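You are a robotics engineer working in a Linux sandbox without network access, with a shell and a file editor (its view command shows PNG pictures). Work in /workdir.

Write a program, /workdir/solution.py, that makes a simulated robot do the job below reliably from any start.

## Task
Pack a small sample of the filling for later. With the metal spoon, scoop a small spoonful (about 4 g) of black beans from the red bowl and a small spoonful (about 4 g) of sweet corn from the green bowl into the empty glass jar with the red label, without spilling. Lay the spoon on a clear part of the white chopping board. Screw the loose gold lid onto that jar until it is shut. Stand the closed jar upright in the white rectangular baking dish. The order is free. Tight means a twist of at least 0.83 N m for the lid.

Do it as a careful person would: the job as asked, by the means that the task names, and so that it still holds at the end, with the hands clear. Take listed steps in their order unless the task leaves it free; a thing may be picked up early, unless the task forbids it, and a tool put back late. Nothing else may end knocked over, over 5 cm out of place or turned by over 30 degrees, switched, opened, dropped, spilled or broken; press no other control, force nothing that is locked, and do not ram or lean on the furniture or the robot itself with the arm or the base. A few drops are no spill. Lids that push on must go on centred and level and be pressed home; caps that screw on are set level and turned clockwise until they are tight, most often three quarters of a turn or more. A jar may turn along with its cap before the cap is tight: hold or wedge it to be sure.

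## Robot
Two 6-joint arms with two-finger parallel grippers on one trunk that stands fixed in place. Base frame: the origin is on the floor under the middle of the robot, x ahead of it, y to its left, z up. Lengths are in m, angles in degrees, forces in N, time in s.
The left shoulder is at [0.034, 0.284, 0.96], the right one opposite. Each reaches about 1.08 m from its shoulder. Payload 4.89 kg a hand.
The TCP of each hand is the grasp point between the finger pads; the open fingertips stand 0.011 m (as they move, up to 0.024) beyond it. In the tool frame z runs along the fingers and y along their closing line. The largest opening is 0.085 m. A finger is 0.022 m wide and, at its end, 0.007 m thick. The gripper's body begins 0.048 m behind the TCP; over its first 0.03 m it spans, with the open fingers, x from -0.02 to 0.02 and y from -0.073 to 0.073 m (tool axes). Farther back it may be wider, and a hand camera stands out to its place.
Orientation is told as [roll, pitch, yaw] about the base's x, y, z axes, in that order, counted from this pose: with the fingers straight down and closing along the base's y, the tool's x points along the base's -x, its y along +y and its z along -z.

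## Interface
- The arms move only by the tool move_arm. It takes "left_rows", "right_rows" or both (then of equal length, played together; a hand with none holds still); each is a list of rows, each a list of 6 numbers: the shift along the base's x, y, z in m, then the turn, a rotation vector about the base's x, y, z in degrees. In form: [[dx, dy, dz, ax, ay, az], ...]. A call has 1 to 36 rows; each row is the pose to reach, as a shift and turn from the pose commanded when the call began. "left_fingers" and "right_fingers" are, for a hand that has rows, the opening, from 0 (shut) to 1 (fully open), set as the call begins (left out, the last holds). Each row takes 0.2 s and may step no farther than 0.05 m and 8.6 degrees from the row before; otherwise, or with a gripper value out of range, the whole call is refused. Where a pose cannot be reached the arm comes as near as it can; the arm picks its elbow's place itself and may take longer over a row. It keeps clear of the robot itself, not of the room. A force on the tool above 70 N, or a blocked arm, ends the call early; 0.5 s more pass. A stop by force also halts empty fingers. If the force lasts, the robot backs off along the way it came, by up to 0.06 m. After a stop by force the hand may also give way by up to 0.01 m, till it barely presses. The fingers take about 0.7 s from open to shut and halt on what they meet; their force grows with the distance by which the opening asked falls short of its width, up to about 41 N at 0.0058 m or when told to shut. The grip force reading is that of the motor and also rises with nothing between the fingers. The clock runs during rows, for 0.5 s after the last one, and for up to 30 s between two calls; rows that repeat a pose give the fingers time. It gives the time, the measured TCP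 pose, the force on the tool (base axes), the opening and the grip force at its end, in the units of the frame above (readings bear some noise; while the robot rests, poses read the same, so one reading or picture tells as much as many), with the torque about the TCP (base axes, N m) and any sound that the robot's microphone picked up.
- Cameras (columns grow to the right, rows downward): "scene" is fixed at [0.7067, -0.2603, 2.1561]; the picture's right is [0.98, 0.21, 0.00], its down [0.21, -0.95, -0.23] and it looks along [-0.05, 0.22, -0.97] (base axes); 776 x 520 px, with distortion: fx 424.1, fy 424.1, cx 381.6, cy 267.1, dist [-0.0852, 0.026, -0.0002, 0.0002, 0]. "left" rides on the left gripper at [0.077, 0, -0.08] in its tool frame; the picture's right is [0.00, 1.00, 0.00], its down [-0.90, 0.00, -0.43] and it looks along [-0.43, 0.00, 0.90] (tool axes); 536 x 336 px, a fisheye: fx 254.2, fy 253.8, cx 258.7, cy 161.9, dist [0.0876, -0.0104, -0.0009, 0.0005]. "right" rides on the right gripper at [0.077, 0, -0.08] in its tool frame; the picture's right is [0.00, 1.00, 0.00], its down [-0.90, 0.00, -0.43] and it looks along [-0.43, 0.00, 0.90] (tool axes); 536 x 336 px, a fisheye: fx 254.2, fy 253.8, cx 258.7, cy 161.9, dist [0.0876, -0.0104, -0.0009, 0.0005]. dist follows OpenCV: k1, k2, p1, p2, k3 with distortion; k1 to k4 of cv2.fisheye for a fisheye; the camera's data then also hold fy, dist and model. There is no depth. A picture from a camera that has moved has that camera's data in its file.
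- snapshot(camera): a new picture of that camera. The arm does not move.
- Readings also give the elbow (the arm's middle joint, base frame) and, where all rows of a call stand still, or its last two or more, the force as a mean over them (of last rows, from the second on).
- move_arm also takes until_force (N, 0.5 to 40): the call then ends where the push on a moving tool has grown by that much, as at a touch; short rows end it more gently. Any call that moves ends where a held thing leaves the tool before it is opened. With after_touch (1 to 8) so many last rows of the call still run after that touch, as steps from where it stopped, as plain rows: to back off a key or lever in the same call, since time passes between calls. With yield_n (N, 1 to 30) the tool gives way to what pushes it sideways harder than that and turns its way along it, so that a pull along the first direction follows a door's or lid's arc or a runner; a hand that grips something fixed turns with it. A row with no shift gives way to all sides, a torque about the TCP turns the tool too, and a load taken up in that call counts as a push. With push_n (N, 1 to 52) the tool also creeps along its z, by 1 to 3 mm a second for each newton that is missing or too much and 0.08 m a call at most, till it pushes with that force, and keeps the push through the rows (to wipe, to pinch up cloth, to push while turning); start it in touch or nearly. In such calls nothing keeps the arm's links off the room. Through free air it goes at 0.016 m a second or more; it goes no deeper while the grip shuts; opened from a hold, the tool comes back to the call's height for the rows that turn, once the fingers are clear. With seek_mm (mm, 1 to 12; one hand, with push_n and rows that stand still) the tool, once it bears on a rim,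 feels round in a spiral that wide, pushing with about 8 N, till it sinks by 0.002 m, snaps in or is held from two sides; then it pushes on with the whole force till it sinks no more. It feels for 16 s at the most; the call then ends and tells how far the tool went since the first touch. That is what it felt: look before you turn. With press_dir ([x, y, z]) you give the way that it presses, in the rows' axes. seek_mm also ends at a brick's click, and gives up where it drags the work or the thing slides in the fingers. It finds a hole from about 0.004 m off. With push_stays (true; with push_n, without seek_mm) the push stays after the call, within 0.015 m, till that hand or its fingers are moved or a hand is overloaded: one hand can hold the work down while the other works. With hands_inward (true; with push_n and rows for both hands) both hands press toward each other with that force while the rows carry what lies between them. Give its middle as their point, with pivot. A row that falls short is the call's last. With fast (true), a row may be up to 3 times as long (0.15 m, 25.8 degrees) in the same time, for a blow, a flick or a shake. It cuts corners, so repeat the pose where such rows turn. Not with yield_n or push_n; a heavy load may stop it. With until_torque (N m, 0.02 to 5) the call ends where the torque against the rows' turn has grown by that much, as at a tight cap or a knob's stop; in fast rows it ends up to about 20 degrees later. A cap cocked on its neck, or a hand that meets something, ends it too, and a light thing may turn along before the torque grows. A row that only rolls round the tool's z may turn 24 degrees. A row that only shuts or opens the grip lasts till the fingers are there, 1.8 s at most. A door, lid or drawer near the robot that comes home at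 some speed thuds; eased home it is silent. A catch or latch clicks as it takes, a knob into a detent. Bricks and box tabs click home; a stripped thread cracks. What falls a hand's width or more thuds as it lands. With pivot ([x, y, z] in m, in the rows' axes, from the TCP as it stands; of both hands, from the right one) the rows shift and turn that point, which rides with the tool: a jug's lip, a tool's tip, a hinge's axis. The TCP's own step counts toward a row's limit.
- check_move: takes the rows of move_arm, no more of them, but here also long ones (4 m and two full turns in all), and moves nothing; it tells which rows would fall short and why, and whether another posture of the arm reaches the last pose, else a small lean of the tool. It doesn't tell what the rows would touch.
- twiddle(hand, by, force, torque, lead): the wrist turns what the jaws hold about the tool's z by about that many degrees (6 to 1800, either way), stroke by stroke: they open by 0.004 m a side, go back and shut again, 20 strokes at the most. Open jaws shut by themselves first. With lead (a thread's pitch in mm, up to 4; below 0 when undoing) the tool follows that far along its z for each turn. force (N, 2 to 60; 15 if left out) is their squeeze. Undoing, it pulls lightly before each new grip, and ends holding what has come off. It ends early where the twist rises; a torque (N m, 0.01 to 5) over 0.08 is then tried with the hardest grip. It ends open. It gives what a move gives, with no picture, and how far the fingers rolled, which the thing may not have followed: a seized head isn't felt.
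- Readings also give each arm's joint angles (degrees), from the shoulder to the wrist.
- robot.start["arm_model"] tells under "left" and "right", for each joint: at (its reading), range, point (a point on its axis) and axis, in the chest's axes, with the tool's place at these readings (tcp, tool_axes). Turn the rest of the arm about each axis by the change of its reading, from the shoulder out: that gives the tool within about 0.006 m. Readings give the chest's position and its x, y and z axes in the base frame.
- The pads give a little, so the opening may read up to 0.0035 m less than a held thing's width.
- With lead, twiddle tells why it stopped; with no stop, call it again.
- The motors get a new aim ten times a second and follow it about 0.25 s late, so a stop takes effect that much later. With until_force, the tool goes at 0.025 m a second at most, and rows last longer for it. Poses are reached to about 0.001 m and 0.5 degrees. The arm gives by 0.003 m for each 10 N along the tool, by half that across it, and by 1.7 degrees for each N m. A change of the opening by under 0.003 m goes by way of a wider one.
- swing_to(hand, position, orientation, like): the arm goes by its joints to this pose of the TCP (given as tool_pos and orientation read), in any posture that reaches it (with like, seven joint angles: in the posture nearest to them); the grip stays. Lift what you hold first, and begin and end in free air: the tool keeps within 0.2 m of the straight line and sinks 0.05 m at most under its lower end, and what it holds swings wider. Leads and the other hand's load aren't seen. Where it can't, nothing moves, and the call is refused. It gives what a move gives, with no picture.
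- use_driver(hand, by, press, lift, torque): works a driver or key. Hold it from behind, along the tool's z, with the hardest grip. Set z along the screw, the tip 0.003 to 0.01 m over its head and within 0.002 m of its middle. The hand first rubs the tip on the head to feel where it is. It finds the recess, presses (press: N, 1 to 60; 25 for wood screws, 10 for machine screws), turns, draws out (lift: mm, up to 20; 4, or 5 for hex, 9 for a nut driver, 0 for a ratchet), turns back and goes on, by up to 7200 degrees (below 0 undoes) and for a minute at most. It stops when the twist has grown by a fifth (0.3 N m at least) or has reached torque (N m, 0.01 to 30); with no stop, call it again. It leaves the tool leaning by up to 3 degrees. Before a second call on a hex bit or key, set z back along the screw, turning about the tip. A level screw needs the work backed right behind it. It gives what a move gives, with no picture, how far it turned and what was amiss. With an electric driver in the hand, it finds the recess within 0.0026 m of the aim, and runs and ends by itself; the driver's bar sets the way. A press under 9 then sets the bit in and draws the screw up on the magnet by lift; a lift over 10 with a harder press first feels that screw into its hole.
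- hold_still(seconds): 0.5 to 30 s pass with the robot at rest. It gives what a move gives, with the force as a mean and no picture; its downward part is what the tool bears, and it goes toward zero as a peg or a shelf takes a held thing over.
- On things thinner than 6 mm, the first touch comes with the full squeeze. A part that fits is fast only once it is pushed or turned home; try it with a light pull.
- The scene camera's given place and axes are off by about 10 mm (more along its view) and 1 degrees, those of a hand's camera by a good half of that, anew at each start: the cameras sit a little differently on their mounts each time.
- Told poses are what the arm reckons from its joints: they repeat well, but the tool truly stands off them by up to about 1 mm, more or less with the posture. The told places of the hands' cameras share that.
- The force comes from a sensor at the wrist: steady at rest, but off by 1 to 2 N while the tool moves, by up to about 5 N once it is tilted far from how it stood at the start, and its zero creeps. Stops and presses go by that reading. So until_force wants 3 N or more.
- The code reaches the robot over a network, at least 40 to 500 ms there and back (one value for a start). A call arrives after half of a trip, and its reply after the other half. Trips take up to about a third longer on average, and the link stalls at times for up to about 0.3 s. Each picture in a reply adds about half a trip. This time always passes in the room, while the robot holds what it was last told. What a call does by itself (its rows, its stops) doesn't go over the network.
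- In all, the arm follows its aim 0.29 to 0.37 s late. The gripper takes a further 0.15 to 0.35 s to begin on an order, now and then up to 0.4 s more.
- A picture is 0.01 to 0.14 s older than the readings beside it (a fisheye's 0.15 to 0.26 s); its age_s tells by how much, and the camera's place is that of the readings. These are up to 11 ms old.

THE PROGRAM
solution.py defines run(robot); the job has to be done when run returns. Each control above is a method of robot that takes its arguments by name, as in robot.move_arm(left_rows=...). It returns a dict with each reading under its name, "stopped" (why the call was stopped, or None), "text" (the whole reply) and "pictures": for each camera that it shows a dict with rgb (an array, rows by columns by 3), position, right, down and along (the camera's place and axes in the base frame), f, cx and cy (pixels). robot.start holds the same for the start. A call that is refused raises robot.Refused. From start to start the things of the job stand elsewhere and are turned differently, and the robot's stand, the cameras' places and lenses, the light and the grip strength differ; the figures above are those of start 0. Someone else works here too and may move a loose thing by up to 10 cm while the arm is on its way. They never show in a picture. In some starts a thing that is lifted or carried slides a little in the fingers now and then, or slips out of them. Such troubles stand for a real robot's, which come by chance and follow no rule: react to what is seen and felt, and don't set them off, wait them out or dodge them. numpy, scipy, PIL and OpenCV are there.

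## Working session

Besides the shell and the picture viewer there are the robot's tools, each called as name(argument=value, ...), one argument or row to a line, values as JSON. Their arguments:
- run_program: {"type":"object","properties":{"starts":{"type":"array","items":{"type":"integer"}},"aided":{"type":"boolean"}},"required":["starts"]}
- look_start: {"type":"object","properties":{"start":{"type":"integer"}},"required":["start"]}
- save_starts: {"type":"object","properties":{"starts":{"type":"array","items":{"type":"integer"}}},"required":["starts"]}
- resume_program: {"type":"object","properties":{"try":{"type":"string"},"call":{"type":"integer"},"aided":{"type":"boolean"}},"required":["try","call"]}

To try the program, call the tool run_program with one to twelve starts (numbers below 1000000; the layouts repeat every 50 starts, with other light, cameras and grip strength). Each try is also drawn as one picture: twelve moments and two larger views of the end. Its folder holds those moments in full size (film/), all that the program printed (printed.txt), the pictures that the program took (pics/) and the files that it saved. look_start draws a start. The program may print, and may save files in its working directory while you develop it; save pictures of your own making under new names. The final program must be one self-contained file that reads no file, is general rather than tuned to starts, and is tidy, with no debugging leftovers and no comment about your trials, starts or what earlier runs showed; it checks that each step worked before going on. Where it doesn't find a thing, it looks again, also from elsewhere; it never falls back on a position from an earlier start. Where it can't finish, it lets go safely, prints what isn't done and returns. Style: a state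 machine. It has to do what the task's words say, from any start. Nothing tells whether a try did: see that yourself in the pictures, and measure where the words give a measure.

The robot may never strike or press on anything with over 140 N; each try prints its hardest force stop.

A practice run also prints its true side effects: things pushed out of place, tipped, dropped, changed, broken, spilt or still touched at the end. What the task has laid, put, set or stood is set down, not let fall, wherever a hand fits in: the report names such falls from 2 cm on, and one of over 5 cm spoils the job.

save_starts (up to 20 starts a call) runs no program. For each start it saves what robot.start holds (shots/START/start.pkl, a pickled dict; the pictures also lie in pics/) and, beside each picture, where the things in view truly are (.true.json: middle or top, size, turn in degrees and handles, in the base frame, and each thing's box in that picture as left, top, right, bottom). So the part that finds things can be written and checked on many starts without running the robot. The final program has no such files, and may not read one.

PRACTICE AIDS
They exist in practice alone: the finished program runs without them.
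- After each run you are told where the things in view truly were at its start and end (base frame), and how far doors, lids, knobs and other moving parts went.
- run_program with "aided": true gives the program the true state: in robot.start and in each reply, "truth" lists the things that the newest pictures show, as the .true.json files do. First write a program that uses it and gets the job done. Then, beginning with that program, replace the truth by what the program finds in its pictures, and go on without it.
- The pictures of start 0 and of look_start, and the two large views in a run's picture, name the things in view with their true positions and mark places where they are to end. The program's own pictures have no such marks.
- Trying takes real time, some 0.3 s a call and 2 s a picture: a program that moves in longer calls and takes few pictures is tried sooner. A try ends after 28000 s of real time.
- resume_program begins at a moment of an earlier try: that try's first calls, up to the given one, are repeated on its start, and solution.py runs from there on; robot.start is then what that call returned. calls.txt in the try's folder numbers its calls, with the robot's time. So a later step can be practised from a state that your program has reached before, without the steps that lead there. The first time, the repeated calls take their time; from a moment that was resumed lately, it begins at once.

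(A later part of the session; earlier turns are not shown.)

```bash
cd /workdir; ls; ls dev dev/parts; wc -l dev/parts/*.py; ls runs | tail -5
```

```text
dev
pics
runs
shots
solution.py
start0
dev:
blabels.py
brief.sh
bset.py
build.py
cam0.py
collect.py
crop.py
dry.py
dry_stubs.py
dryall.sh
e1.py
e2.py
e3.py
e4.py
e5.py
e6.py
e7.py
ed.py
fallback_030.py
final_039.py
fuzz.py
fuzz.sh
fuzz2.py
fuzz2.sh
injar.py
kin.py
lib0.py
loads.py
logger.py
mont.py
moved.py
off.py
parts
parts_035
parts_037
parts_039
pics.py
sc.py
short.sh
x_cheap.py
x_corn.py
x_dump.py
x_flip.py
x_injar.py
x_lid.py
x_probe.py
x_weigh.py

dev/parts:
10_head.py
20_camera.py
25_things.py
27_find.py
30_arm.py
35_ways.py
40_job.py
   123 dev/parts/10_head.py
   200 dev/parts/20_camera.py
   240 dev/parts/25_things.py
   155 dev/parts/27_find.py
   394 dev/parts/30_arm.py
   165 dev/parts/35_ways.py
   773 dev/parts/40_job.py
  2050 total
039_start29
041_start20
041_start23
041_start27
041_start28
```

```bash
cd /workdir; cat dev/parts/40_job.py
```

```text
# ---------------------------------------------------------------- the job

USUAL_COUNTER = 0.9
# Where the left hand looks at the counter from: x, y, height, yaw, dip.  The right hand mirrors it.
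TOUR = [(0.58, 0.42, 0.33, 180, 90), (0.62, 0.36, 0.27, 270, 60), (0.78, 0.32, 0.31, 290, 55),
        (0.62, 0.24, 0.27, 80, 72)]
HOVER = 0.07                            # height of the last look before a grasp from above
JAR_BACK = 0.085                        # how far back from its grip a hand is clear of the jar
SPOON_GAP, NARROW_GAP, LID_GAP = 0.036, 0.024, 0.076    # how far the fingers are open before such grasps
# Grasps from above in the thing's axes, the best first.  The cramped ones only serve to shift the spoon.
SPOON_GRASPS = [spoon_grasp(x, 0, turn) for x in (0.0, 0.014) for turn in (0, -6, 6, -12, 12)]
CRAMPED_GRASPS = [spoon_grasp(x, side * tilt, turn) for x, tilt in ((0, 0), (0.02, 0), (-0.025, 0), (0, 14), (0.02, 14),
                                                                   (-0.025, 12), (-0.05, 0), (0, 27), (0.02, 27))
                  for side in (1, -1) for turn in (0, 180, 15, -15, 165, 195)]
LID_GRASPS = [frame(LID_PICK * UP, aim(180 + turn, 90)) for turn in sorted(range(-180, 180, 15), key=abs)]
# Where the left camera watches the spoon from: a factor on the distance, elevation, offside of the fingers.
POSTS = [(1.0, 56, 18), (1.2, 56, 8), (1.2, 72, 18), (1.5, 60, 8)]
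SEATED, CLOSED = 0.005, 0.009           # how far the lid is over the rim once it sits on the neck, and when shut
TIGHT = 1.05                            # N m: the twist to which the lid is turned
PATIENCE = 24                           # how often any one state may be entered
LAST_STEPS = ("spoon on the board", "lid tight", "jar in the dish")


class Job:
    """The state machine.  Each state is a method that does and checks one step and returns the next state."""

    def __init__(self, robot):
        self.link, self.room = Link(robot), Room(USUAL_COUNTER)
        self.left, self.right = self.arms = [Arm(self.link, name, self.room) for name in ("left", "right")]
        self.left.partner, self.right.partner = self.right, self.left
        self.bare = None                # places at which the counter was seen to be bare
        self.shifting = False           # the spoon has been taken up only to be laid elsewhere
        self.spoonful = False           # the spoon holds what the jar lacks
        self.lid_turn = None            # how far the lid has been turned since it was set on the neck
        self.done = set()
        self.troubles, self.astray = [], set()

    def run(self, state):
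        visits = collections.Counter()
        while state:
            visits[state] += 1
            try:
                state = state() if visits[state] <= PATIENCE else self.give_up()
            except Trouble as trouble:
                print(f"{state.__name__}: {trouble}")
                self.troubles.append(trouble)
                state = self.recover

    @property
    def bowl(self):
        """The bowl that the spoon has to do with now; None once it is empty and both fillings are in the jar."""
        wanted = (bowl for bowl in (self.room.beans, self.room.corn) if not bowl.served)
        return self.room.spoon.laden_from or next(wanted, None)

    def next_step(self):
        """The state that goes on from how things stand."""
        spoon, jar = self.room.spoon, self.room.jar
        if self.bare is None:
            return self.survey
        if "lid tight" in self.done:
            return self.carry_jar if jar.carrier else self.grip_jar
        if jar.carrier and not jar.carrier.grounded:
            return self.move_jar
        if "spoon on the board" in self.done:
            if not jar.carrier:
                return self.hold_jar
            return self.tighten if self.lid_turn is not None else self.set_lid if self.right.held else self.pick_lid
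        if not spoon.carrier:
            return self.pick_spoon
        if self.shifting or spoon.carrier is self.left:
            return self.shift_spoon if self.shifting else self.pass_spoon
        if self.spoonful:
            return self.pour
        return self.pass_back if self.right.askew else self.scoop if self.bowl else self.lay_spoon

    # -- looking

    def tour(self, shift=(0.0, 0.0, 0.0), turn=0.0):
        """Pictures of the whole counter, from the hands that are free."""
        views = []
        for (x, y, height, yaw, dip), arm in itertools.product(TOUR, self.arms):
            place = np.array([x, arm.side * y, self.room.counter + height]) + shift
            with contextlib.suppress(OutOfReach):
                if not arm.held:
                    arm.go(frame(place, aim(arm.side * (yaw + turn), dip)))
                    views.append(arm.look())
        return views

    def view_from(self, arm, target, distance, elevation, beside=None):
        """A picture of the target from about that far and high."""
        beside = arm.fixed_beside() if beside is None else beside
        variants = ((1.0, 0), (1.0, 12), (1.0, -12), (1.3, 0), (1.3, 12), (1.3, -15), (1.6, -20))
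        rings = ([[pose] for pose in arm.viewpoints(target, stretch * distance, min(elevation + tilt, 90), 15)]
                 for stretch, tilt in variants)
        arm.go_to_any(pose for ring in rings for pose, in arm.usable(ring, need=0.012, beside=beside)[:3])
        return arm.look()

    def locate(self, thing, views, chart, ruled_out=()):
        """Find the thing in the views; tells whether it was seen."""
        room = self.room
        may_touch = (thing, room.board, room.dish) if thing.handled else (thing,)

        def allowed(pose):
            place = spot(pose)
            return room.footroom(place, may_touch) > 0 and all(apart(place, other) > 0.03 for other in ruled_out)

        def standing(pose, reach):
            place, yaw = spot(pose), bearing(pose[:3, 0]) if len(thing.yaws) > 1 else 0.0
            return settled(thing, frame(at_height(place, room.ground(thing, place)), attitude(yaw)), views, reach)

        found = find(thing, views, chart, room.counter, allowed)
        fits = [standing(found.rest, 0.009 * thing.handled)] if found.likeness else []
        stayed = [standing(thing.rest, 0.0)] if thing.rest is not None and not ruled_out else []
        best = likeliest(fits + stayed)
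        confirmed = likeliest(stayed).likeness >= max(0.9 * thing.plain, best.likeness - 0.02)
        seen = confirmed or best.likeness >= thing.plain
        if seen:
            thing.rest, thing.lie = best.rest, best.lie
        return seen

    def sight(self, thing, views):
        """Find the thing again near its last place; tells how far it has moved."""
        before = thing.place
        if not self.locate(thing, views, Chart.around(before, 0.13, 0.0025)):
            raise Lost(thing, "is not to be seen at its place")
        return apart(before, thing.place)

    def search(self, thing):
        """Look for a thing round its last place, then all over the counter from new sides; tells if it is seen."""
        if thing.rest is not None:
            self.room.stand(thing)
            views = []
            for arm, elevation in itertools.product(self.arms, (70, 50)):
                with contextlib.suppress(OutOfReach):
                    if not arm.held:
                        views.append(self.view_from(arm, thing.place + thing.height / 2 * UP, 0.34, elevation))
                        if self.locate(thing, views, Chart.around(thing.place, 0.2, 0.0025)):
                            return True
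            if views or not any(arm.held for arm in self.arms):
                thing.ruled_out.append(thing.place)
        for shift, turn in (((0.0, 0.0, 0.0), 0), ((0.05, 0.08, -0.02), 25), ((-0.03, -0.08, 0.0), -25)):
            views = self.tour(shift, turn)
            if views and self.locate(thing, views, WORK_AREA, thing.ruled_out):
                return True
        print(f"the {thing.name} is nowhere to be seen")
        return False

    def refit(self, views):
        """Find how the spoon sits in the hand; it can roll only in the right one, which has it by its flat end."""
        spoon, arm = self.room.spoon, self.room.spoon.carrier
        rolls = np.array([-100, -90, -80, 80, 90, 100] if arm.gap < FLATWISE else range(-36, 37, 12)) - arm.spoon_roll
        pose, score = in_hand(spoon, views, rolls if arm is self.right else ())
        if score < 0.5:
            raise Trouble("the spoon is not to be seen in the hand")
        arm.hold = np.linalg.inv(arm.pose) @ pose

    def survey(self):
        """Look the counter over, calibrate the cameras on it and find the things."""
        room = self.room
        views = [arm.look() for arm in self.arms] + self.tour()
        errors, room.counter, bare = calibrate(views, room.counter)
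        for arm in self.arms:
            arm.mount_error = errors[arm.name]
        unseen = [thing for thing in room.things if not self.locate(thing, views, WORK_AREA)]
        if not all(map(self.search, unseen)):
            return self.give_up
        self.bare = bare
        room.fence_in()
        return self.pick_spoon

    # -- taking and setting down

    def pick_way(self, arm, thing, grasps, gap, pose=None):
        """Where the hand hovers over a thing (at this pose) and where it nearly grasps it."""
        grasps = (thing.pose if pose is None else pose) @ np.array(grasps)
        return arm.best([[drawn_back(grasp, back) for back in (HOVER, 0.025, 0.008)] for grasp in grasps],
                        list(np.linspace(0.0, 0.02, len(grasps))), gap=gap, laden=False, ignore=(thing,),
                        beside=None if pose is not None else arm.fixed_beside())

    def can_pick(self, *how):
        with contextlib.suppress(OutOfReach):
            return bool(self.pick_way(*how))

    def pick(self, arm, thing, grasps, gap, widths):
        """Take a thing from above, after a last look from just over it."""
        above = self.pick_way(arm, thing, grasps, gap)[0]
        for _ in range(4):
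            arm.go(above, gap=gap)
            self.sight(thing, [arm.look()])
            above = self.pick_way(arm, thing, grasps, gap)[0]
            lengths, turns = strides([arm.pose, above])
            if lengths[0] < 0.008 and turns[0] < 8:
                break
        else:
            raise Trouble(f"the {thing.name} does not stay in place")
        grasp = drawn_back(above, -HOVER)
        arm.follow([drawn_back(grasp, 0.03)], STEADY)
        if arm.follow([grasp], GENTLE, until_force=7) and arm.pose[2, 3] > grasp[2, 3] + 0.004:
            raise Lost(thing, "or something else is under a finger")
        arm.grip(0.0)
        if not widths[0] < arm.gap < widths[1]:
            raise Lost(thing, "is not squarely between the fingers")
        arm.take(thing)
        arm.follow([drawn_back(grasp, 0.03)], GENTLE)

    def set_down(self, arm, rests):
        """Lower what the hand holds until it stands in one of these poses (the first is the best), and let go."""
        ways = [[raised(arm.carrying(rest), 0.02)] for rest in rests]
        ways = arm.usable(ways, list(np.linspace(0.0, 0.01, len(ways))), beside=arm.fixed_beside())
        arm.go_to_any([way[0] for way in ways], STEADY)
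        self.lower(arm, 0.02)

    def lower(self, arm, drop):
        """Lower what the hand holds by about that much, until it stands, and let go."""
        thing = arm.held
        if not arm.follow([raised(arm.pose, -drop - 0.008)], CREEP, until_force=4):
            raise Trouble(f"the {thing.name} meets no ground")
        arm.let_go(arm.gap + 0.02, JAR_BACK if thing is self.room.jar else HOVER)
        self.room.stand(thing)

    def over_counter(self, thing):
        return thing.place[0] > self.bare[:, 0].min() + 0.02

    def free_places(self, thing, room_needed):
        """Places of bare counter with that much room round them, those nearest to the thing first."""
        cells = np.unique(np.round(self.bare[:, :2] / 0.025), axis=0)
        places = [at_height(0.025 * cell, self.room.counter) for cell in cells]
        places.sort(key=lambda place: apart(place, thing.place))
        return (place for place in places if place[0] > self.bare[:, 0].min() + room_needed / 2
                and self.room.footroom(place, (thing,)) > room_needed)

    # -- the spoon

    def pick_spoon(self):
        spoon = self.room.spoon
        self.shifting = self.spoonful = False
        if not self.can_pick(self.left, spoon, SPOON_GRASPS, SPOON_GAP):
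            return self.shift_spoon
        self.pick(self.left, spoon, SPOON_GRASPS, SPOON_GAP, (0.004, 0.013))
        self.left.hold = np.linalg.inv(frame((-self.left.hold[0, 3], 0.0, SPOON_PICK), aim(0, 90))) @ spoon.lie
        return self.pass_spoon

    def spoon_rests(self):
        """Poses on free counter from which the left hand can take the spoon, the nearest first."""
        spoon = self.room.spoon
        places = itertools.islice(self.free_places(spoon, 0.07), 0, None, 2)
        rests = (frame(place, attitude(spoon.yaw + turn)) for place in places for turn in (0, -40, 40, -80, 80))
        return list(itertools.islice(
            (rest for rest in rests if self.room.footroom(placed(rest, Spoon.edge), (spoon,)) > 0.03
             and placed(rest, Spoon.edge)[:, 0].min() > self.bare[:, 0].min()
             and self.can_pick(self.left, spoon, SPOON_GRASPS[:1], 2 * SPOON_GAP, rest)), 60))

    def shift_spoon(self):
        """The spoon lies where the left hand cannot take it well: either hand lays it in the open."""
        spoon, self.shifting = self.room.spoon, True
        if not spoon.carrier:
            arms = [arm for arm in self.arms if self.can_pick(arm, spoon, CRAMPED_GRASPS, NARROW_GAP)]
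            if not arms:
                raise Lost(spoon, "seems to lie out of reach")
            self.pick(arms[0], spoon, CRAMPED_GRASPS, NARROW_GAP, (0.003, 0.015))
        self.set_down(spoon.carrier, [rest @ spoon.lie for rest in self.spoon_rests()])
        return self.pick_spoon

    def hand_over(self, giver, yaws, grasp, widths):
        """One hand offers the spoon, low over free counter, and the other takes it in this grasp."""
        room, spoon, taker = self.room, self.room.spoon, giver.partner
        pitch = CARRY_PITCH if spoon.level_only else 15
        places = itertools.product((0.55, 0.62, 0.69), np.arange(0, 0.6, 0.1), room.counter + np.array([0.1, 0.16, 0.22]))
        offers = [frame(place, attitude(yaw, pitch)) @ spoon.lie for place in places for yaw in yaws]
        offers = [offers[k] for k in giver.ranked([[giver.carrying(offer)] for offer in offers], need=0.02)
                  if giver is self.left or not spoon.level_only
                  or giver.winding(giver.carrying(offers[k])) == giver.winding(giver.pose)]
        risks = [0.1 * offer[2, 3] + 0.01 * apart(spot(offer), spoon.place)
                 - 0.3 * min(room.footroom(placed(offer, Spoon.edge)), 0.05) for offer in offers]
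< truncated lines 275-461 >
...ised(way[1], 0.008)], STEADY)
        arm.follow(way[1:], (0.005, 4.0), until_force=8)
        arm.let_go(0.04, 0.05)
        spoon.rest = rest
        arm.grip(WIDEST_GAP)
        if self.sight(spoon, [self.left.look(), self.view_from(arm, spoon.place, 0.24, 65)]) > 0.02:
            return self.pick_spoon
        self.done.add("spoon on the board")
        return self.next_step()

    # -- the jar

    def side_grips(self, place, dip, roll=180):
        """Ways in which a hand closes in on the side of a jar at this place; unrolled, its camera is on top."""
        grips = [shifted(jar_grip(yaw, dip, roll), place) for yaw in range(-180, 180, 10)]
        return [[drawn_back(grip, distance) for distance in (JAR_BACK, 0.055, 0.025, 0.0)] for grip in grips]

    def seize_jar(self, arm, way):
        """Close in on the jar by this way, steering by the hand's camera, and grip it."""
        jar, before = self.room.jar, self.room.jar.place
        arm.go(way[0], gap=WIDEST_GAP)
        for pose in (way[1], way[-1]):
            (ahead, aside, _), facing, score = close_up(jar, arm.look())
            if score < 0.55 or abs(ahead) > 0.015 or abs(aside) > 0.01:
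                raise Lost(jar, "is not in front of the hand")
            jar.rest = shifted(jar.rest, facing @ (0.4 * ahead, aside, 0.0))
            arm.follow([shifted(pose, jar.place - before)], (0.012, 4.0))
        arm.grip(0.0)
        if not jar.girth < arm.gap < 0.08:
            raise Lost(jar, "is not between the fingers")
        arm.take(jar)

    def jar_ways(self, start, hold, places):
        """Ways for the jar, held like this, to these places, each ending: over it, down, back; and their penalties."""
        ways, penalties = [], []
        for (k, place), turn in itertools.product(enumerate(places), range(-170, 171, 10)):
            down = frame(place, attitude(bearing((start @ hold)[:3, 0]) + turn)) @ np.linalg.inv(hold)
            above = raised(down, Dish.height + 0.02)
            across = between([raised(start, above[2, 3] - start[2, 3]), above], [0, 1], np.linspace(0, 1, 10))
            ways.append([*across, down, drawn_back(down, JAR_BACK)])
            penalties.append(0.001 * k + 3e-5 * abs(turn))
        return ways, penalties

    def take_jar(self, places, dips):
        """Take the jar with a free hand, so that it can be stood at one of these places; gives that arm."""
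        jar = self.room.jar
        for dip, arm in itertools.product(dips, (arm for arm in self.arms if not arm.held)):
            for grip in arm.usable(self.side_grips(jar.place, dip), ignore=(jar,), gap=WIDEST_GAP, need=0.006,
                                   beside=arm.fixed_beside()):
                onward, _ = self.jar_ways(grip[-1], np.linalg.inv(grip[-1]) @ jar.pose, places)
                if any(all(arm.leeway(part, ignore=(jar,), gap=0.075).min() > 0.008 for part in (way[-3:], way))
                       and arm.continuous(way) for way in onward):
                    if not arm.partner.held:
                        arm.partner.rest()
                    self.seize_jar(arm, grip)
                    arm.follow([raised(arm.pose, 0.015)], GENTLE)
                    return arm
        raise OutOfReach("no hand can carry the jar")

    def stand_jar(self, arm):
        """Lower the jar straight down until it stands, let go, and see where it stands."""
        jar = self.room.jar
        self.lower(arm, jar.place[2] - self.room.ground(jar, jar.place))
        self.sight(jar, [self.view_from(arm, jar.place + 0.1 * UP, 0.3, 50)])

    def suits_jar(self, place):
        """Whether the next step can be done with the jar at this place."""
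        if "spoon on the board" in self.done:
            return bool(self.jar_holds(place))
        with self.room.jar.supposed_at(place):
            winding = self.right.winding(self.right.pose)
            return any(self.pour_stations(winding, 3) if self.spoonful else self.scoop_stations(3))

    def move_jar(self):
        """Stand the jar on the nearest free place at which the next step can be done."""
        jar = self.room.jar
        with contextlib.suppress(OutOfReach):
            if self.right.held and not jar.carrier:
                self.right.rest()
        places = list(itertools.islice(filter(self.suits_jar, self.free_places(jar, 0.075)), 0, 16, 2))
        try:
            arm = jar.carrier or self.take_jar(places, (20, 35, 50))
        except OutOfReach:
            if self.right.held is self.room.spoon and self.right.drooping:
                return self.pass_back
            if not (self.right.held and places):
                raise
            self.put_aside(self.right)
            arm = self.take_jar(places, (20, 35, 50))
        ways = arm.usable(*self.jar_ways(arm.pose, arm.hold, places), laden=False)
        arm.go_to_any([raised(way[-2], 0.02 + 0.05 * arm.sagging) for way in ways], STEADY)
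        self.stand_jar(arm)
        return self.next_step()

    # -- the lid

    def jar_holds(self, place, fetching=()):
        """Ways for the left hand to hold a jar at this place, clear of the right one as it works with the lid."""
        jar, capper = self.room.jar, self.right
        turning = [over_jar(place, yaw, -0.01) for yaw in range(60, 301, 30)]
        if not capper.ranked([turning + [over_jar(place, 270, 0.03)]], ignore=(jar,), need=0.012, laden=False):
            return []
        swept = np.concatenate([capper.balls(turning, gap=0.069, laden=False) - (0, 0, 0, 0.012),
                                *(capper.balls([pose], gap=LID_GAP, laden=False) for pose in fetching)]).reshape(-1, 4)
        ways = self.side_grips(place, 20)
        return self.left.usable(ways, need=0.003, gap=WIDEST_GAP, laden=False, ignore=(jar,), beside=swept)

    def hold_jar(self):
        """The left hand holds the jar still; if it would then be in the way, the lid is fetched first."""
        jar, lid = self.room.jar, self.room.lid
        ways, how = self.jar_holds(jar.place), (self.right, lid, LID_GRASPS, LID_GAP)
        if not ways:
            return self.move_jar
        if self.lid_turn is None and not lid.carrier:
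            ways = self.can_pick(*how) and self.jar_holds(jar.place, self.pick_way(*how))
        if not ways:
            return self.pick_lid
        if lid.carrier:
            self.right.rest()
        self.seize_jar(self.left, ways[0])
        self.left.grounded = True
        return self.next_step()

    def pick_lid(self):
        """Take the lid; the left hand lets the jar go meanwhile if it is in the way."""
        how = self.right, self.room.lid, LID_GRASPS, LID_GAP
        if self.left.held and not self.can_pick(*how):
            self.left.let_go(WIDEST_GAP, JAR_BACK)
            self.left.rest()
        if not self.can_pick(*how):
            return self.move_jar
        self.pick(*how, (0.055, 0.066))
        return self.next_step()

    def set_lid(self):
        """Set the lid on the neck, press it level, and turn it until the thread has it."""
        arm, jar, lid = self.right, self.room.jar, self.room.lid
        arm.go(over_jar(jar.place, 270, 0.03), STEADY)
        on_rim = frame(jar.place + jar.height * UP, lid.pose[:3, :3])
        for width in (5, 10):
            arm.follow(arm.carrying([raised(on_rim, 0.006)]), GENTLE)
            arm.follow(arm.carrying([raised(on_rim, -0.015)]), CREEP, until_force=5)
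            arm.send(arm.pose[None], push_n=15, seek_mm=width)
            seated = SEATED < on_rim[2, 3] - lid.place[2] < 2 * CLOSED
            if seated:
                break
            arm.follow([raised(arm.pose, 0.012)], GENTLE)
        if not seated:
            return self.retake_lid
        arm.grounded, self.lid_turn = True, 0.0
        while self.lid_turn < 180 and not arm.follow(arm.carrying([lid.pose @ frame(axes=attitude(-45))]), (0.01, 8.0),
                                                     push_n=6, until_torque=0.5):
            self.lid_turn += 45
        self.left.hold = np.linalg.inv(self.left.pose) @ shifted(jar.pose, (lid.place - jar.place) * (1, 1, 0))
        arm.part_with_held()
        lid.rest = None
        return self.tighten if self.lid_turn >= 135 else self.undo_lid

    def tighten(self):
        """Turn the lid on, stroke by stroke, until the twist has risen far enough."""
        arm, jar = self.right, self.room.jar
        grasp = over_jar(jar.place, 180, -CLOSED)
        arm.grip(WIDEST_GAP)
        if np.linalg.norm(spot(arm.pose) - spot(grasp)) > 0.008:
            arm.go(raised(grasp, 0.04))
        arm.follow([grasp], (0.008, 8.0))
        arm.follow([grasp], CREEP)
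        reply = self.link.call("twiddle", hand=arm.name, by=720, force=40, torque=TIGHT, lead=3)
        self.lid_turn += abs(reply.get("fingers rolled", 0.0))
        if "asked" not in (reply["stopped"] or ""):
            raise Trouble("the lid does not come tight")
        if self.lid_turn < 170:
            return self.undo_lid
        self.done.add("lid tight")
        arm.let_go(WIDEST_GAP, 0.04)
        arm.rest()
        self.left.let_go(WIDEST_GAP, JAR_BACK)
        return self.grip_jar

    def undo_lid(self):
        """Turn a lid that has jammed on the thread off again."""
        arm, lid = self.right, self.room.lid
        self.link.call("twiddle", hand=arm.name, by=-720, force=40, lead=-3)
        if arm.gap > 0.066:
            raise Trouble("the lid does not come off")
        lid.rest, self.lid_turn = frame(spot(arm.pose) - LID_PICK * UP), None
        arm.take(lid)
        return self.retake_lid

    def retake_lid(self):
        """The lid does not go on as the two are held: let go of both, so as to take them anew."""
        self.right.follow([raised(self.right.pose, 0.03)], GENTLE)
        self.put_aside(self.right)
        self.left.let_go(WIDEST_GAP, JAR_BACK)
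        raise Lost(self.room.jar, "does not take the lid")

    # -- the dish

    def dish_places(self):
        offsets = sorted(itertools.product((0, -0.04, 0.04), (0, -0.02, 0.02)), key=np.linalg.norm)
        return placed(self.room.dish.pose, [(x, y, Dish.floor) for x, y in offsets])

    def see_dish(self, arms, beside=None):
        """Look at the dish, from higher or lower until a view shows it; tells how far it has moved."""
        dish, unseen = self.room.dish, None
        for elevation, arm in itertools.product((58, 42, 30), arms):
            try:
                return self.sight(dish, [self.view_from(arm, dish.place, 0.4, elevation, beside)])
            except Lost as trouble:
                unseen = trouble
            except OutOfReach:
                continue
        if unseen:
            raise unseen
        return 0.0

    def grip_jar(self):
        """Take the jar so that the hand will clear the dish's rim."""
        self.see_dish(self.arms)
        self.take_jar(self.dish_places(), (35, 27, 45))
        return self.carry_jar

    def carry_jar(self):
        """Stand the jar in the dish, and see that it stands there."""
        jar, arm = self.room.jar, self.room.jar.carrier
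        ways = arm.usable(*self.jar_ways(arm.pose, arm.hold, self.dish_places()), laden=False)
        way = ways[arm.go_to_any([raised(way[-3], 0.05 * arm.sagging) for way in ways], STEADY)]
        if self.see_dish([arm.partner], arm.balls(way[-3:]).reshape(-1, 4)) > 0.01:
            arm.partner.rest()
            return self.carry_jar
        self.stand_jar(arm)
        if jar.place[2] < self.room.counter + Dish.floor / 2:
            return self.grip_jar
        self.done.add("jar in the dish")
        with contextlib.suppress(OutOfReach):
            arm.rest()
        return None

    # -- setbacks

    def put_aside(self, arm):
        """Set down what the hand holds, on the nearest free part of the counter."""
        thing = arm.held
        if thing is self.room.spoon:
            if arm is self.right and not self.shifting:
                self.pass_back()
            rests = [rest @ thing.lie for rest in self.spoon_rests()]
        else:
            places = itertools.islice(self.free_places(thing, 0.06), 40)
            rests = [frame(place, attitude(thing.yaw + turn)) for place in places for turn in (0, -45, 45)]
        self.set_down(thing.carrier, rests)

    def free_hands(self):
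        """Let go of what stands, and set down what is carried."""
        if self.left.grounded:
            self.left.let_go(WIDEST_GAP, JAR_BACK)
        for arm in self.arms:
            if arm.held and not arm.grounded:
                self.put_aside(arm)

    def recover(self):
        """Let go of what stands, back off, and find what has gone astray."""
        jar, trouble = self.room.jar, self.troubles[-1]
        if isinstance(trouble, Lost):
            self.astray.add(trouble.thing)
        if self.room.spoon in self.astray:
            self.room.spoon.laden_from = None
        for arm in (self.right, self.left):
            arm.shunned.append(arm.aimed)
            with contextlib.suppress(OutOfReach):
                if arm.sagging and self.room.footroom(jar.place, (jar,)) > jar.radius and self.over_counter(jar):
                    self.astray.add(jar)
                    self.lower(arm, jar.place[2] - self.room.counter)
                elif arm.held and not arm.grounded:
                    if arm.cramped or arm.sagging:
                        arm.follow([raised(arm.pose, 0.04)], GENTLE)
                elif arm.held is not jar:
                    arm.stand_clear()
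        if self.lid_turn is not None:
            self.room.lid.rest = None
        while self.astray:
            if not self.search(self.astray.pop()):
                return self.give_up
        repeats = list(map(str, self.troubles)).count(str(trouble))
        return self.start_afresh if repeats % 2 == 0 else self.next_step()

    def start_afresh(self):
        """The same trouble has come up again: take anew what the hands hold."""
        if self.right.held is self.room.spoon and self.right.drooping and not (self.shifting or self.left.held):
            return self.pass_back
        self.free_hands()
        for arm in self.arms:
            arm.rest()
        return self.next_step()

    def give_up(self):
        """Put down what the hands hold, wherever it will not fall, and tell what is left to do."""
        with contextlib.suppress(Trouble):
            self.free_hands()
        for arm in (self.right, self.left):
            with contextlib.suppress(Trouble):
                if arm.grounded or not arm.held:
                    arm.stand_clear()
                elif self.over_counter(arm.held):
                    self.lower(arm, arm.held.place[2] - self.room.counter)
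        undone = [f"a spoonful from the {bowl.name}" for bowl in (self.room.beans, self.room.corn) if not bowl.served]
        print("Not done:", ", ".join(undone + [step for step in LAST_STEPS if step not in self.done]))
        return None


def run(robot):
    job = Job(robot)
    job.run(job.survey)
```

```bash
cd /workdir; sed -n 262,470p dev/parts/40_job.py
```

```text
        return self.pick_spoon

    def hand_over(self, giver, yaws, grasp, widths):
        """One hand offers the spoon, low over free counter, and the other takes it in this grasp."""
        room, spoon, taker = self.room, self.room.spoon, giver.partner
        pitch = CARRY_PITCH if spoon.level_only else 15
        places = itertools.product((0.55, 0.62, 0.69), np.arange(0, 0.6, 0.1), room.counter + np.array([0.1, 0.16, 0.22]))
        offers = [frame(place, attitude(yaw, pitch)) @ spoon.lie for place in places for yaw in yaws]
        offers = [offers[k] for k in giver.ranked([[giver.carrying(offer)] for offer in offers], need=0.02)
                  if giver is self.left or not spoon.level_only
                  or giver.winding(giver.carrying(offers[k])) == giver.winding(giver.pose)]
        risks = [0.1 * offer[2, 3] + 0.01 * apart(spot(offer), spoon.place)
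                 - 0.3 * min(room.footroom(placed(offer, Spoon.edge)), 0.05) for offer in offers]
        ways = [[drawn_back(offer @ grasp, 0.05), offer @ grasp] for offer in offers]
        giver.go_to_any([giver.carrying(offers[k]) for k in taker.ranked(ways, risks, need=0.015, gap=0.04)],
                        STEADY if spoon.level_only else BRISK)
        taker.go(drawn_back(spoon.pose @ grasp, 0.05), gap=0.04)
        self.refit([giver.look(), taker.look()])
        taker.follow([drawn_back(spoon.pose @ grasp, 0.04), spoon.pose @ grasp], (0.012, 4.0))
        taker.grip(0.0)
        if not widths[0] < taker.gap < widths[1]:
            raise Trouble(f"the {taker.name} hand has missed the spoon's handle")
        taker.take(spoon)
        giver.let_go(WIDEST_GAP, HOVER)

    def pass_spoon(self):
        """The right hand takes the spoon by the end of its handle."""
        self.hand_over(self.left, (70, 95), SPOON_GRIP, (0.007, 0.016))
        return self.next_step()

    def pass_back(self):
        """The spoon sits askew: the left hand takes it by its neck, so that the right hand can grip it anew."""
        self.hand_over(self.right, (95, 70, 40, 10, -20), spoon_grasp(), (0.004, 0.013))
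        return self.next_step()

    def approaches(self, vessel, rows, winding):
        """The yaws, each with the tool's way, at which the spoon can run a course; the best first."""
        arm, yaws = self.right, range(-90, 181, 10)
        ways = [arm.carrying(spoon_way(vessel, yaw, rows[::2])) for yaw in yaws]
        return [(yaws[k], ways[k]) for k in arm.ranked(ways, ignore=(vessel,), need=0.008)
                if arm.winding(ways[k][0]) == winding]

    def stations(self, approaches, target, distance):
        """These approaches, each with a post for the left camera; first those at which it need not make way."""
        sides = ((0, -20, 20, -40, 40), (-60, 60, -80, 80, -100, 100))
        choices = itertools.product((True, False), POSTS, sides, approaches)
        for stays, (stretch, *angles), offsets, (yaw, way) in choices:
            posts = self.left.viewpoints(placed(way[0] @ self.right.hold, [target])[0], stretch * distance, *angles,
                                         [yaw + 180 + offset for offset in offsets])
            swept = self.right.balls(way[::2] if stays else way[:1]).reshape(-1, 4)
            for post, in self.left.usable([[post] for post in posts], [0.0004 * abs(offset) for offset in offsets],
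                                          need=0.002, beside=swept, laden=False)[:1]:
                yield yaw, way[0], post

    def pour_stations(self, winding, choice=1):
        """The stations over the jar, if the wrist has that much choice of ways into it in this winding."""
        approaches = self.approaches(self.room.jar, pouring(self.room.jar), winding)
        return self.stations(approaches if len(approaches) >= choice else [], (0.085, 0.0, 0.0), 0.165)

    def scoop_stations(self, choice=2):
        """The stations over the next bowl from which the spoon can go on to the jar without rolling over."""
        arm, bowl = self.right, self.bowl
        windings = arm.winding(arm.pose) * np.array([1] if self.room.spoon.level_only else [1, -1])
        approaches = [approach for winding in windings if any(self.pour_stations(winding, choice))
                      for approach in self.approaches(bowl, np.r_[scooping(bowl), emptying(bowl, winding)], winding)]
        return self.stations(approaches, (0.07, 0.0, 0.012), 0.14)

    def still_fits(self, vessel, yaw, rows):
        """Whether the arm can run the course with the spoon as it now sits in the hand."""
        arm = self.right
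        way = arm.carrying(spoon_way(vessel, yaw, rows[::2]))
        if arm.leeway(way, ignore=(vessel,)).min() > 0 and arm.continuous(way):
            if self.left_in_the_way(way) or arm.would_reach(way[:36]):
                return True
            arm.shunned += list(way[::3])
        return False

    def left_in_the_way(self, way):
        return gaps_between(self.left.balls()[0], self.right.balls(way).reshape(-1, 4)) < 0.003

    def take_station(self, stations):
        """Bring the spoon to the start of a course and the left camera to its post; gives the yaw, or None."""
        for yaw, start, post in itertools.islice(stations, 12):
            with contextlib.suppress(OutOfReach):
                if self.left.route(post, self.right.balls([start])[0]) is None:
                    self.left.rest()
                self.right.go(start, STEADY if self.room.spoon.level_only else BRISK)
                self.left.go(post)
                return yaw
        return None

    def run_course(self, vessel, yaw, rows, *paces):
        """Take the spoon along a course, and at a second pace back again; the left hand makes way if it has to."""
        post, way = self.left.pose, self.right.carrying(spoon_way(vessel, yaw, rows))
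        in_the_way = self.left_in_the_way(way[::2])
        if in_the_way:
            self.left.rest(self.right.balls(way[::3]).reshape(-1, 4))
        for pace, sense in zip(paces, (1, -1)):
            self.right.follow(way[::sense], pace)
        if in_the_way:
            self.left.go(post)

    def inspect(self, vessel):
        """Look at the spoon and at the vessel below it; gives the load and how far the vessel has moved."""
        views = [self.left.look(), self.right.look()]
        self.refit(views)
        return self.bowl.weigh(self.room.spoon.pose, views[0]), self.sight(vessel, views)

    def put_back(self, bowl, yaw):
        """Empty the spoon into the bowl, if the arm has the room; tells whether it has."""
        rows = emptying(bowl, self.right.winding(self.right.pose))
        if fits := self.still_fits(bowl, yaw, rows):
            self.run_course(bowl, yaw, rows, STEADY)
            self.room.spoon.laden_from = None
        return fits

    def scoop(self):
        """Scoop until the spoon holds what the jar lacks; what is not wanted goes back into the bowl."""
        bowl, spoon, arm = self.bowl, self.room.spoon, self.right
        yaw = self.take_station(self.scoop_stations())
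        if yaw is None:
            self.spoonful = bowl.served
            return self.pour if self.spoonful else self.pass_back if arm.drooping else self.move_jar
        _, moved = self.inspect(bowl)
        for attempt in range(10):
            if moved > 0.015 or arm.askew or not self.still_fits(bowl, yaw, scooping(bowl)):
                return self.next_step()
            if bowl.served:
                self.put_back(bowl, yaw)
                return self.next_step()
            spoon.laden_from = bowl
            self.run_course(bowl, yaw, scooping(bowl), SCOOPING)
            load, moved = self.inspect(bowl)
            excess = bowl.given + load - SPOONFUL
            if load > 2 * CRUMB and -0.8 - 0.15 * attempt < excess < 0.5 + 0.04 * attempt and arm.gap > FLATWISE:
                self.spoonful = True
                return self.pour
            bowl.depth = float(np.clip(bowl.depth - 0.0007 * np.clip(excess, -4, 4), -0.004, 0.016))
            if (excess > 0 or arm.askew) and moved < 0.015 and arm.gap > FLATWISE and not self.put_back(bowl, yaw):
                return self.next_step()
        raise Trouble(f"no spoonful of the right size comes out of the {bowl.name}")

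    def pour(self):
        """Tip the spoon into the jar's mouth, once more and steeper if it is not empty then."""
        bowl, jar, spoon, arm = self.bowl, self.room.jar, self.room.spoon, self.right
        yaw = self.take_station(self.pour_stations(arm.winding(arm.pose)))
        if yaw is None:
            return self.pass_back if arm.askew else self.move_jar
        load, moved = self.inspect(jar)
        if moved > 0.015 or not self.still_fits(jar, yaw, pouring(jar)):
            return self.pour
        steeper = (pouring(jar, pitch) for pitch in (88, 80, 72) if self.still_fits(jar, yaw, pouring(jar, pitch)))
        for rows in itertools.chain([pouring(jar)], itertools.islice(steeper, 1)):
            self.run_course(jar, yaw, rows, GENTLE, STEADY)
            left_over, moved = self.inspect(jar)
            if left_over < CRUMB or moved > 0.015:
                break
        self.spoonful, spoon.laden_from = False, None if left_over < CRUMB or bowl.served else bowl
        self.reckon(bowl, PACKING * max(load - left_over, 0.0))
        return self.next_step()

    def reckon(self, bowl, poured):
        """Judge how much of a filling is in the jar, from what has left the spoon and from a look inside."""
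        jar = self.room.jar
        bowl.given = bowl.poured = bowl.poured + poured
        ways = [[pose] for distance, offside in ((0.13, 22), (0.15, 10))
                for pose in self.left.viewpoints(jar.place + jar.height * UP, distance, 90, offside)]
        with contextlib.suppress(OutOfReach):
            self.left.go(self.left.best(ways, need=0.01, beside=self.right.balls()[0])[0])
            seen = np.clip(mass_in(jar, self.left.look(), bowl), bowl.poured / 2, 2 * bowl.poured)
            bowl.given += bowl.trust * (seen - bowl.poured)

    def spoon_lay_way(self, places):
        """The best of these places (pose, margin) for the spoon, and the right hand's way to lay it there."""
        options = [(rest, margin, pitch) for rest, margin in places for pitch in (14, 22, 30, 38)]
        ways = [laying(self.right.hold, rest, pitch) for rest, _, pitch in options]
        for k in self.right.ranked([way[:2] + [raised(way[-1], 0.02)] for way in ways],
                                   [0.0003 * pitch - min(margin, 0.03) for _, margin, pitch in options],
                                   need=0.015, laden=False, gap=0.04):
            return options[k][0], ways[k]
        raise OutOfReach("no clear place for the spoon is within reach")

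    def lay_spoon(self):
        """Lay the spoon where the board is bare, and see that it lies there."""
        board, spoon, arm = self.room.board, self.room.spoon, self.right
        view = self.view_from(self.left, board.place, 0.4, 58)
        self.sight(board, [view])
        self.left.rest()
        places = sorted(clear_places(board, view), key=lambda place: apart(spot(place[0]), arm.base) - 10 * place[1])
        rest, way = self.spoon_lay_way(places[:200])
        arm.go(way[0])
        swept = arm.balls([*way, drawn_back(way[-1], 0.05)]).reshape(-1, 4)
        views = [self.view_from(self.left, board.place, 0.4, 58, swept), arm.look()]
        if self.sight(board, views[:1]) > 0.01:
            return self.lay_spoon
        self.refit(views)
        if arm.askew:
            return self.pass_back
        rest, way = self.spoon_lay_way([(rest, 0.0)])
        arm.follow([raised(way[1], 0.008)], STEADY)
        arm.follow(way[1:], (0.005, 4.0), until_force=8)
        arm.let_go(0.04, 0.05)
        spoon.rest = rest
        arm.grip(WIDEST_GAP)
        if self.sight(spoon, [self.left.look(), self.view_from(arm, spoon.place, 0.24, 65)]) > 0.02:
            return self.pick_spoon
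        self.done.add("spoon on the board")
        return self.next_step()
```

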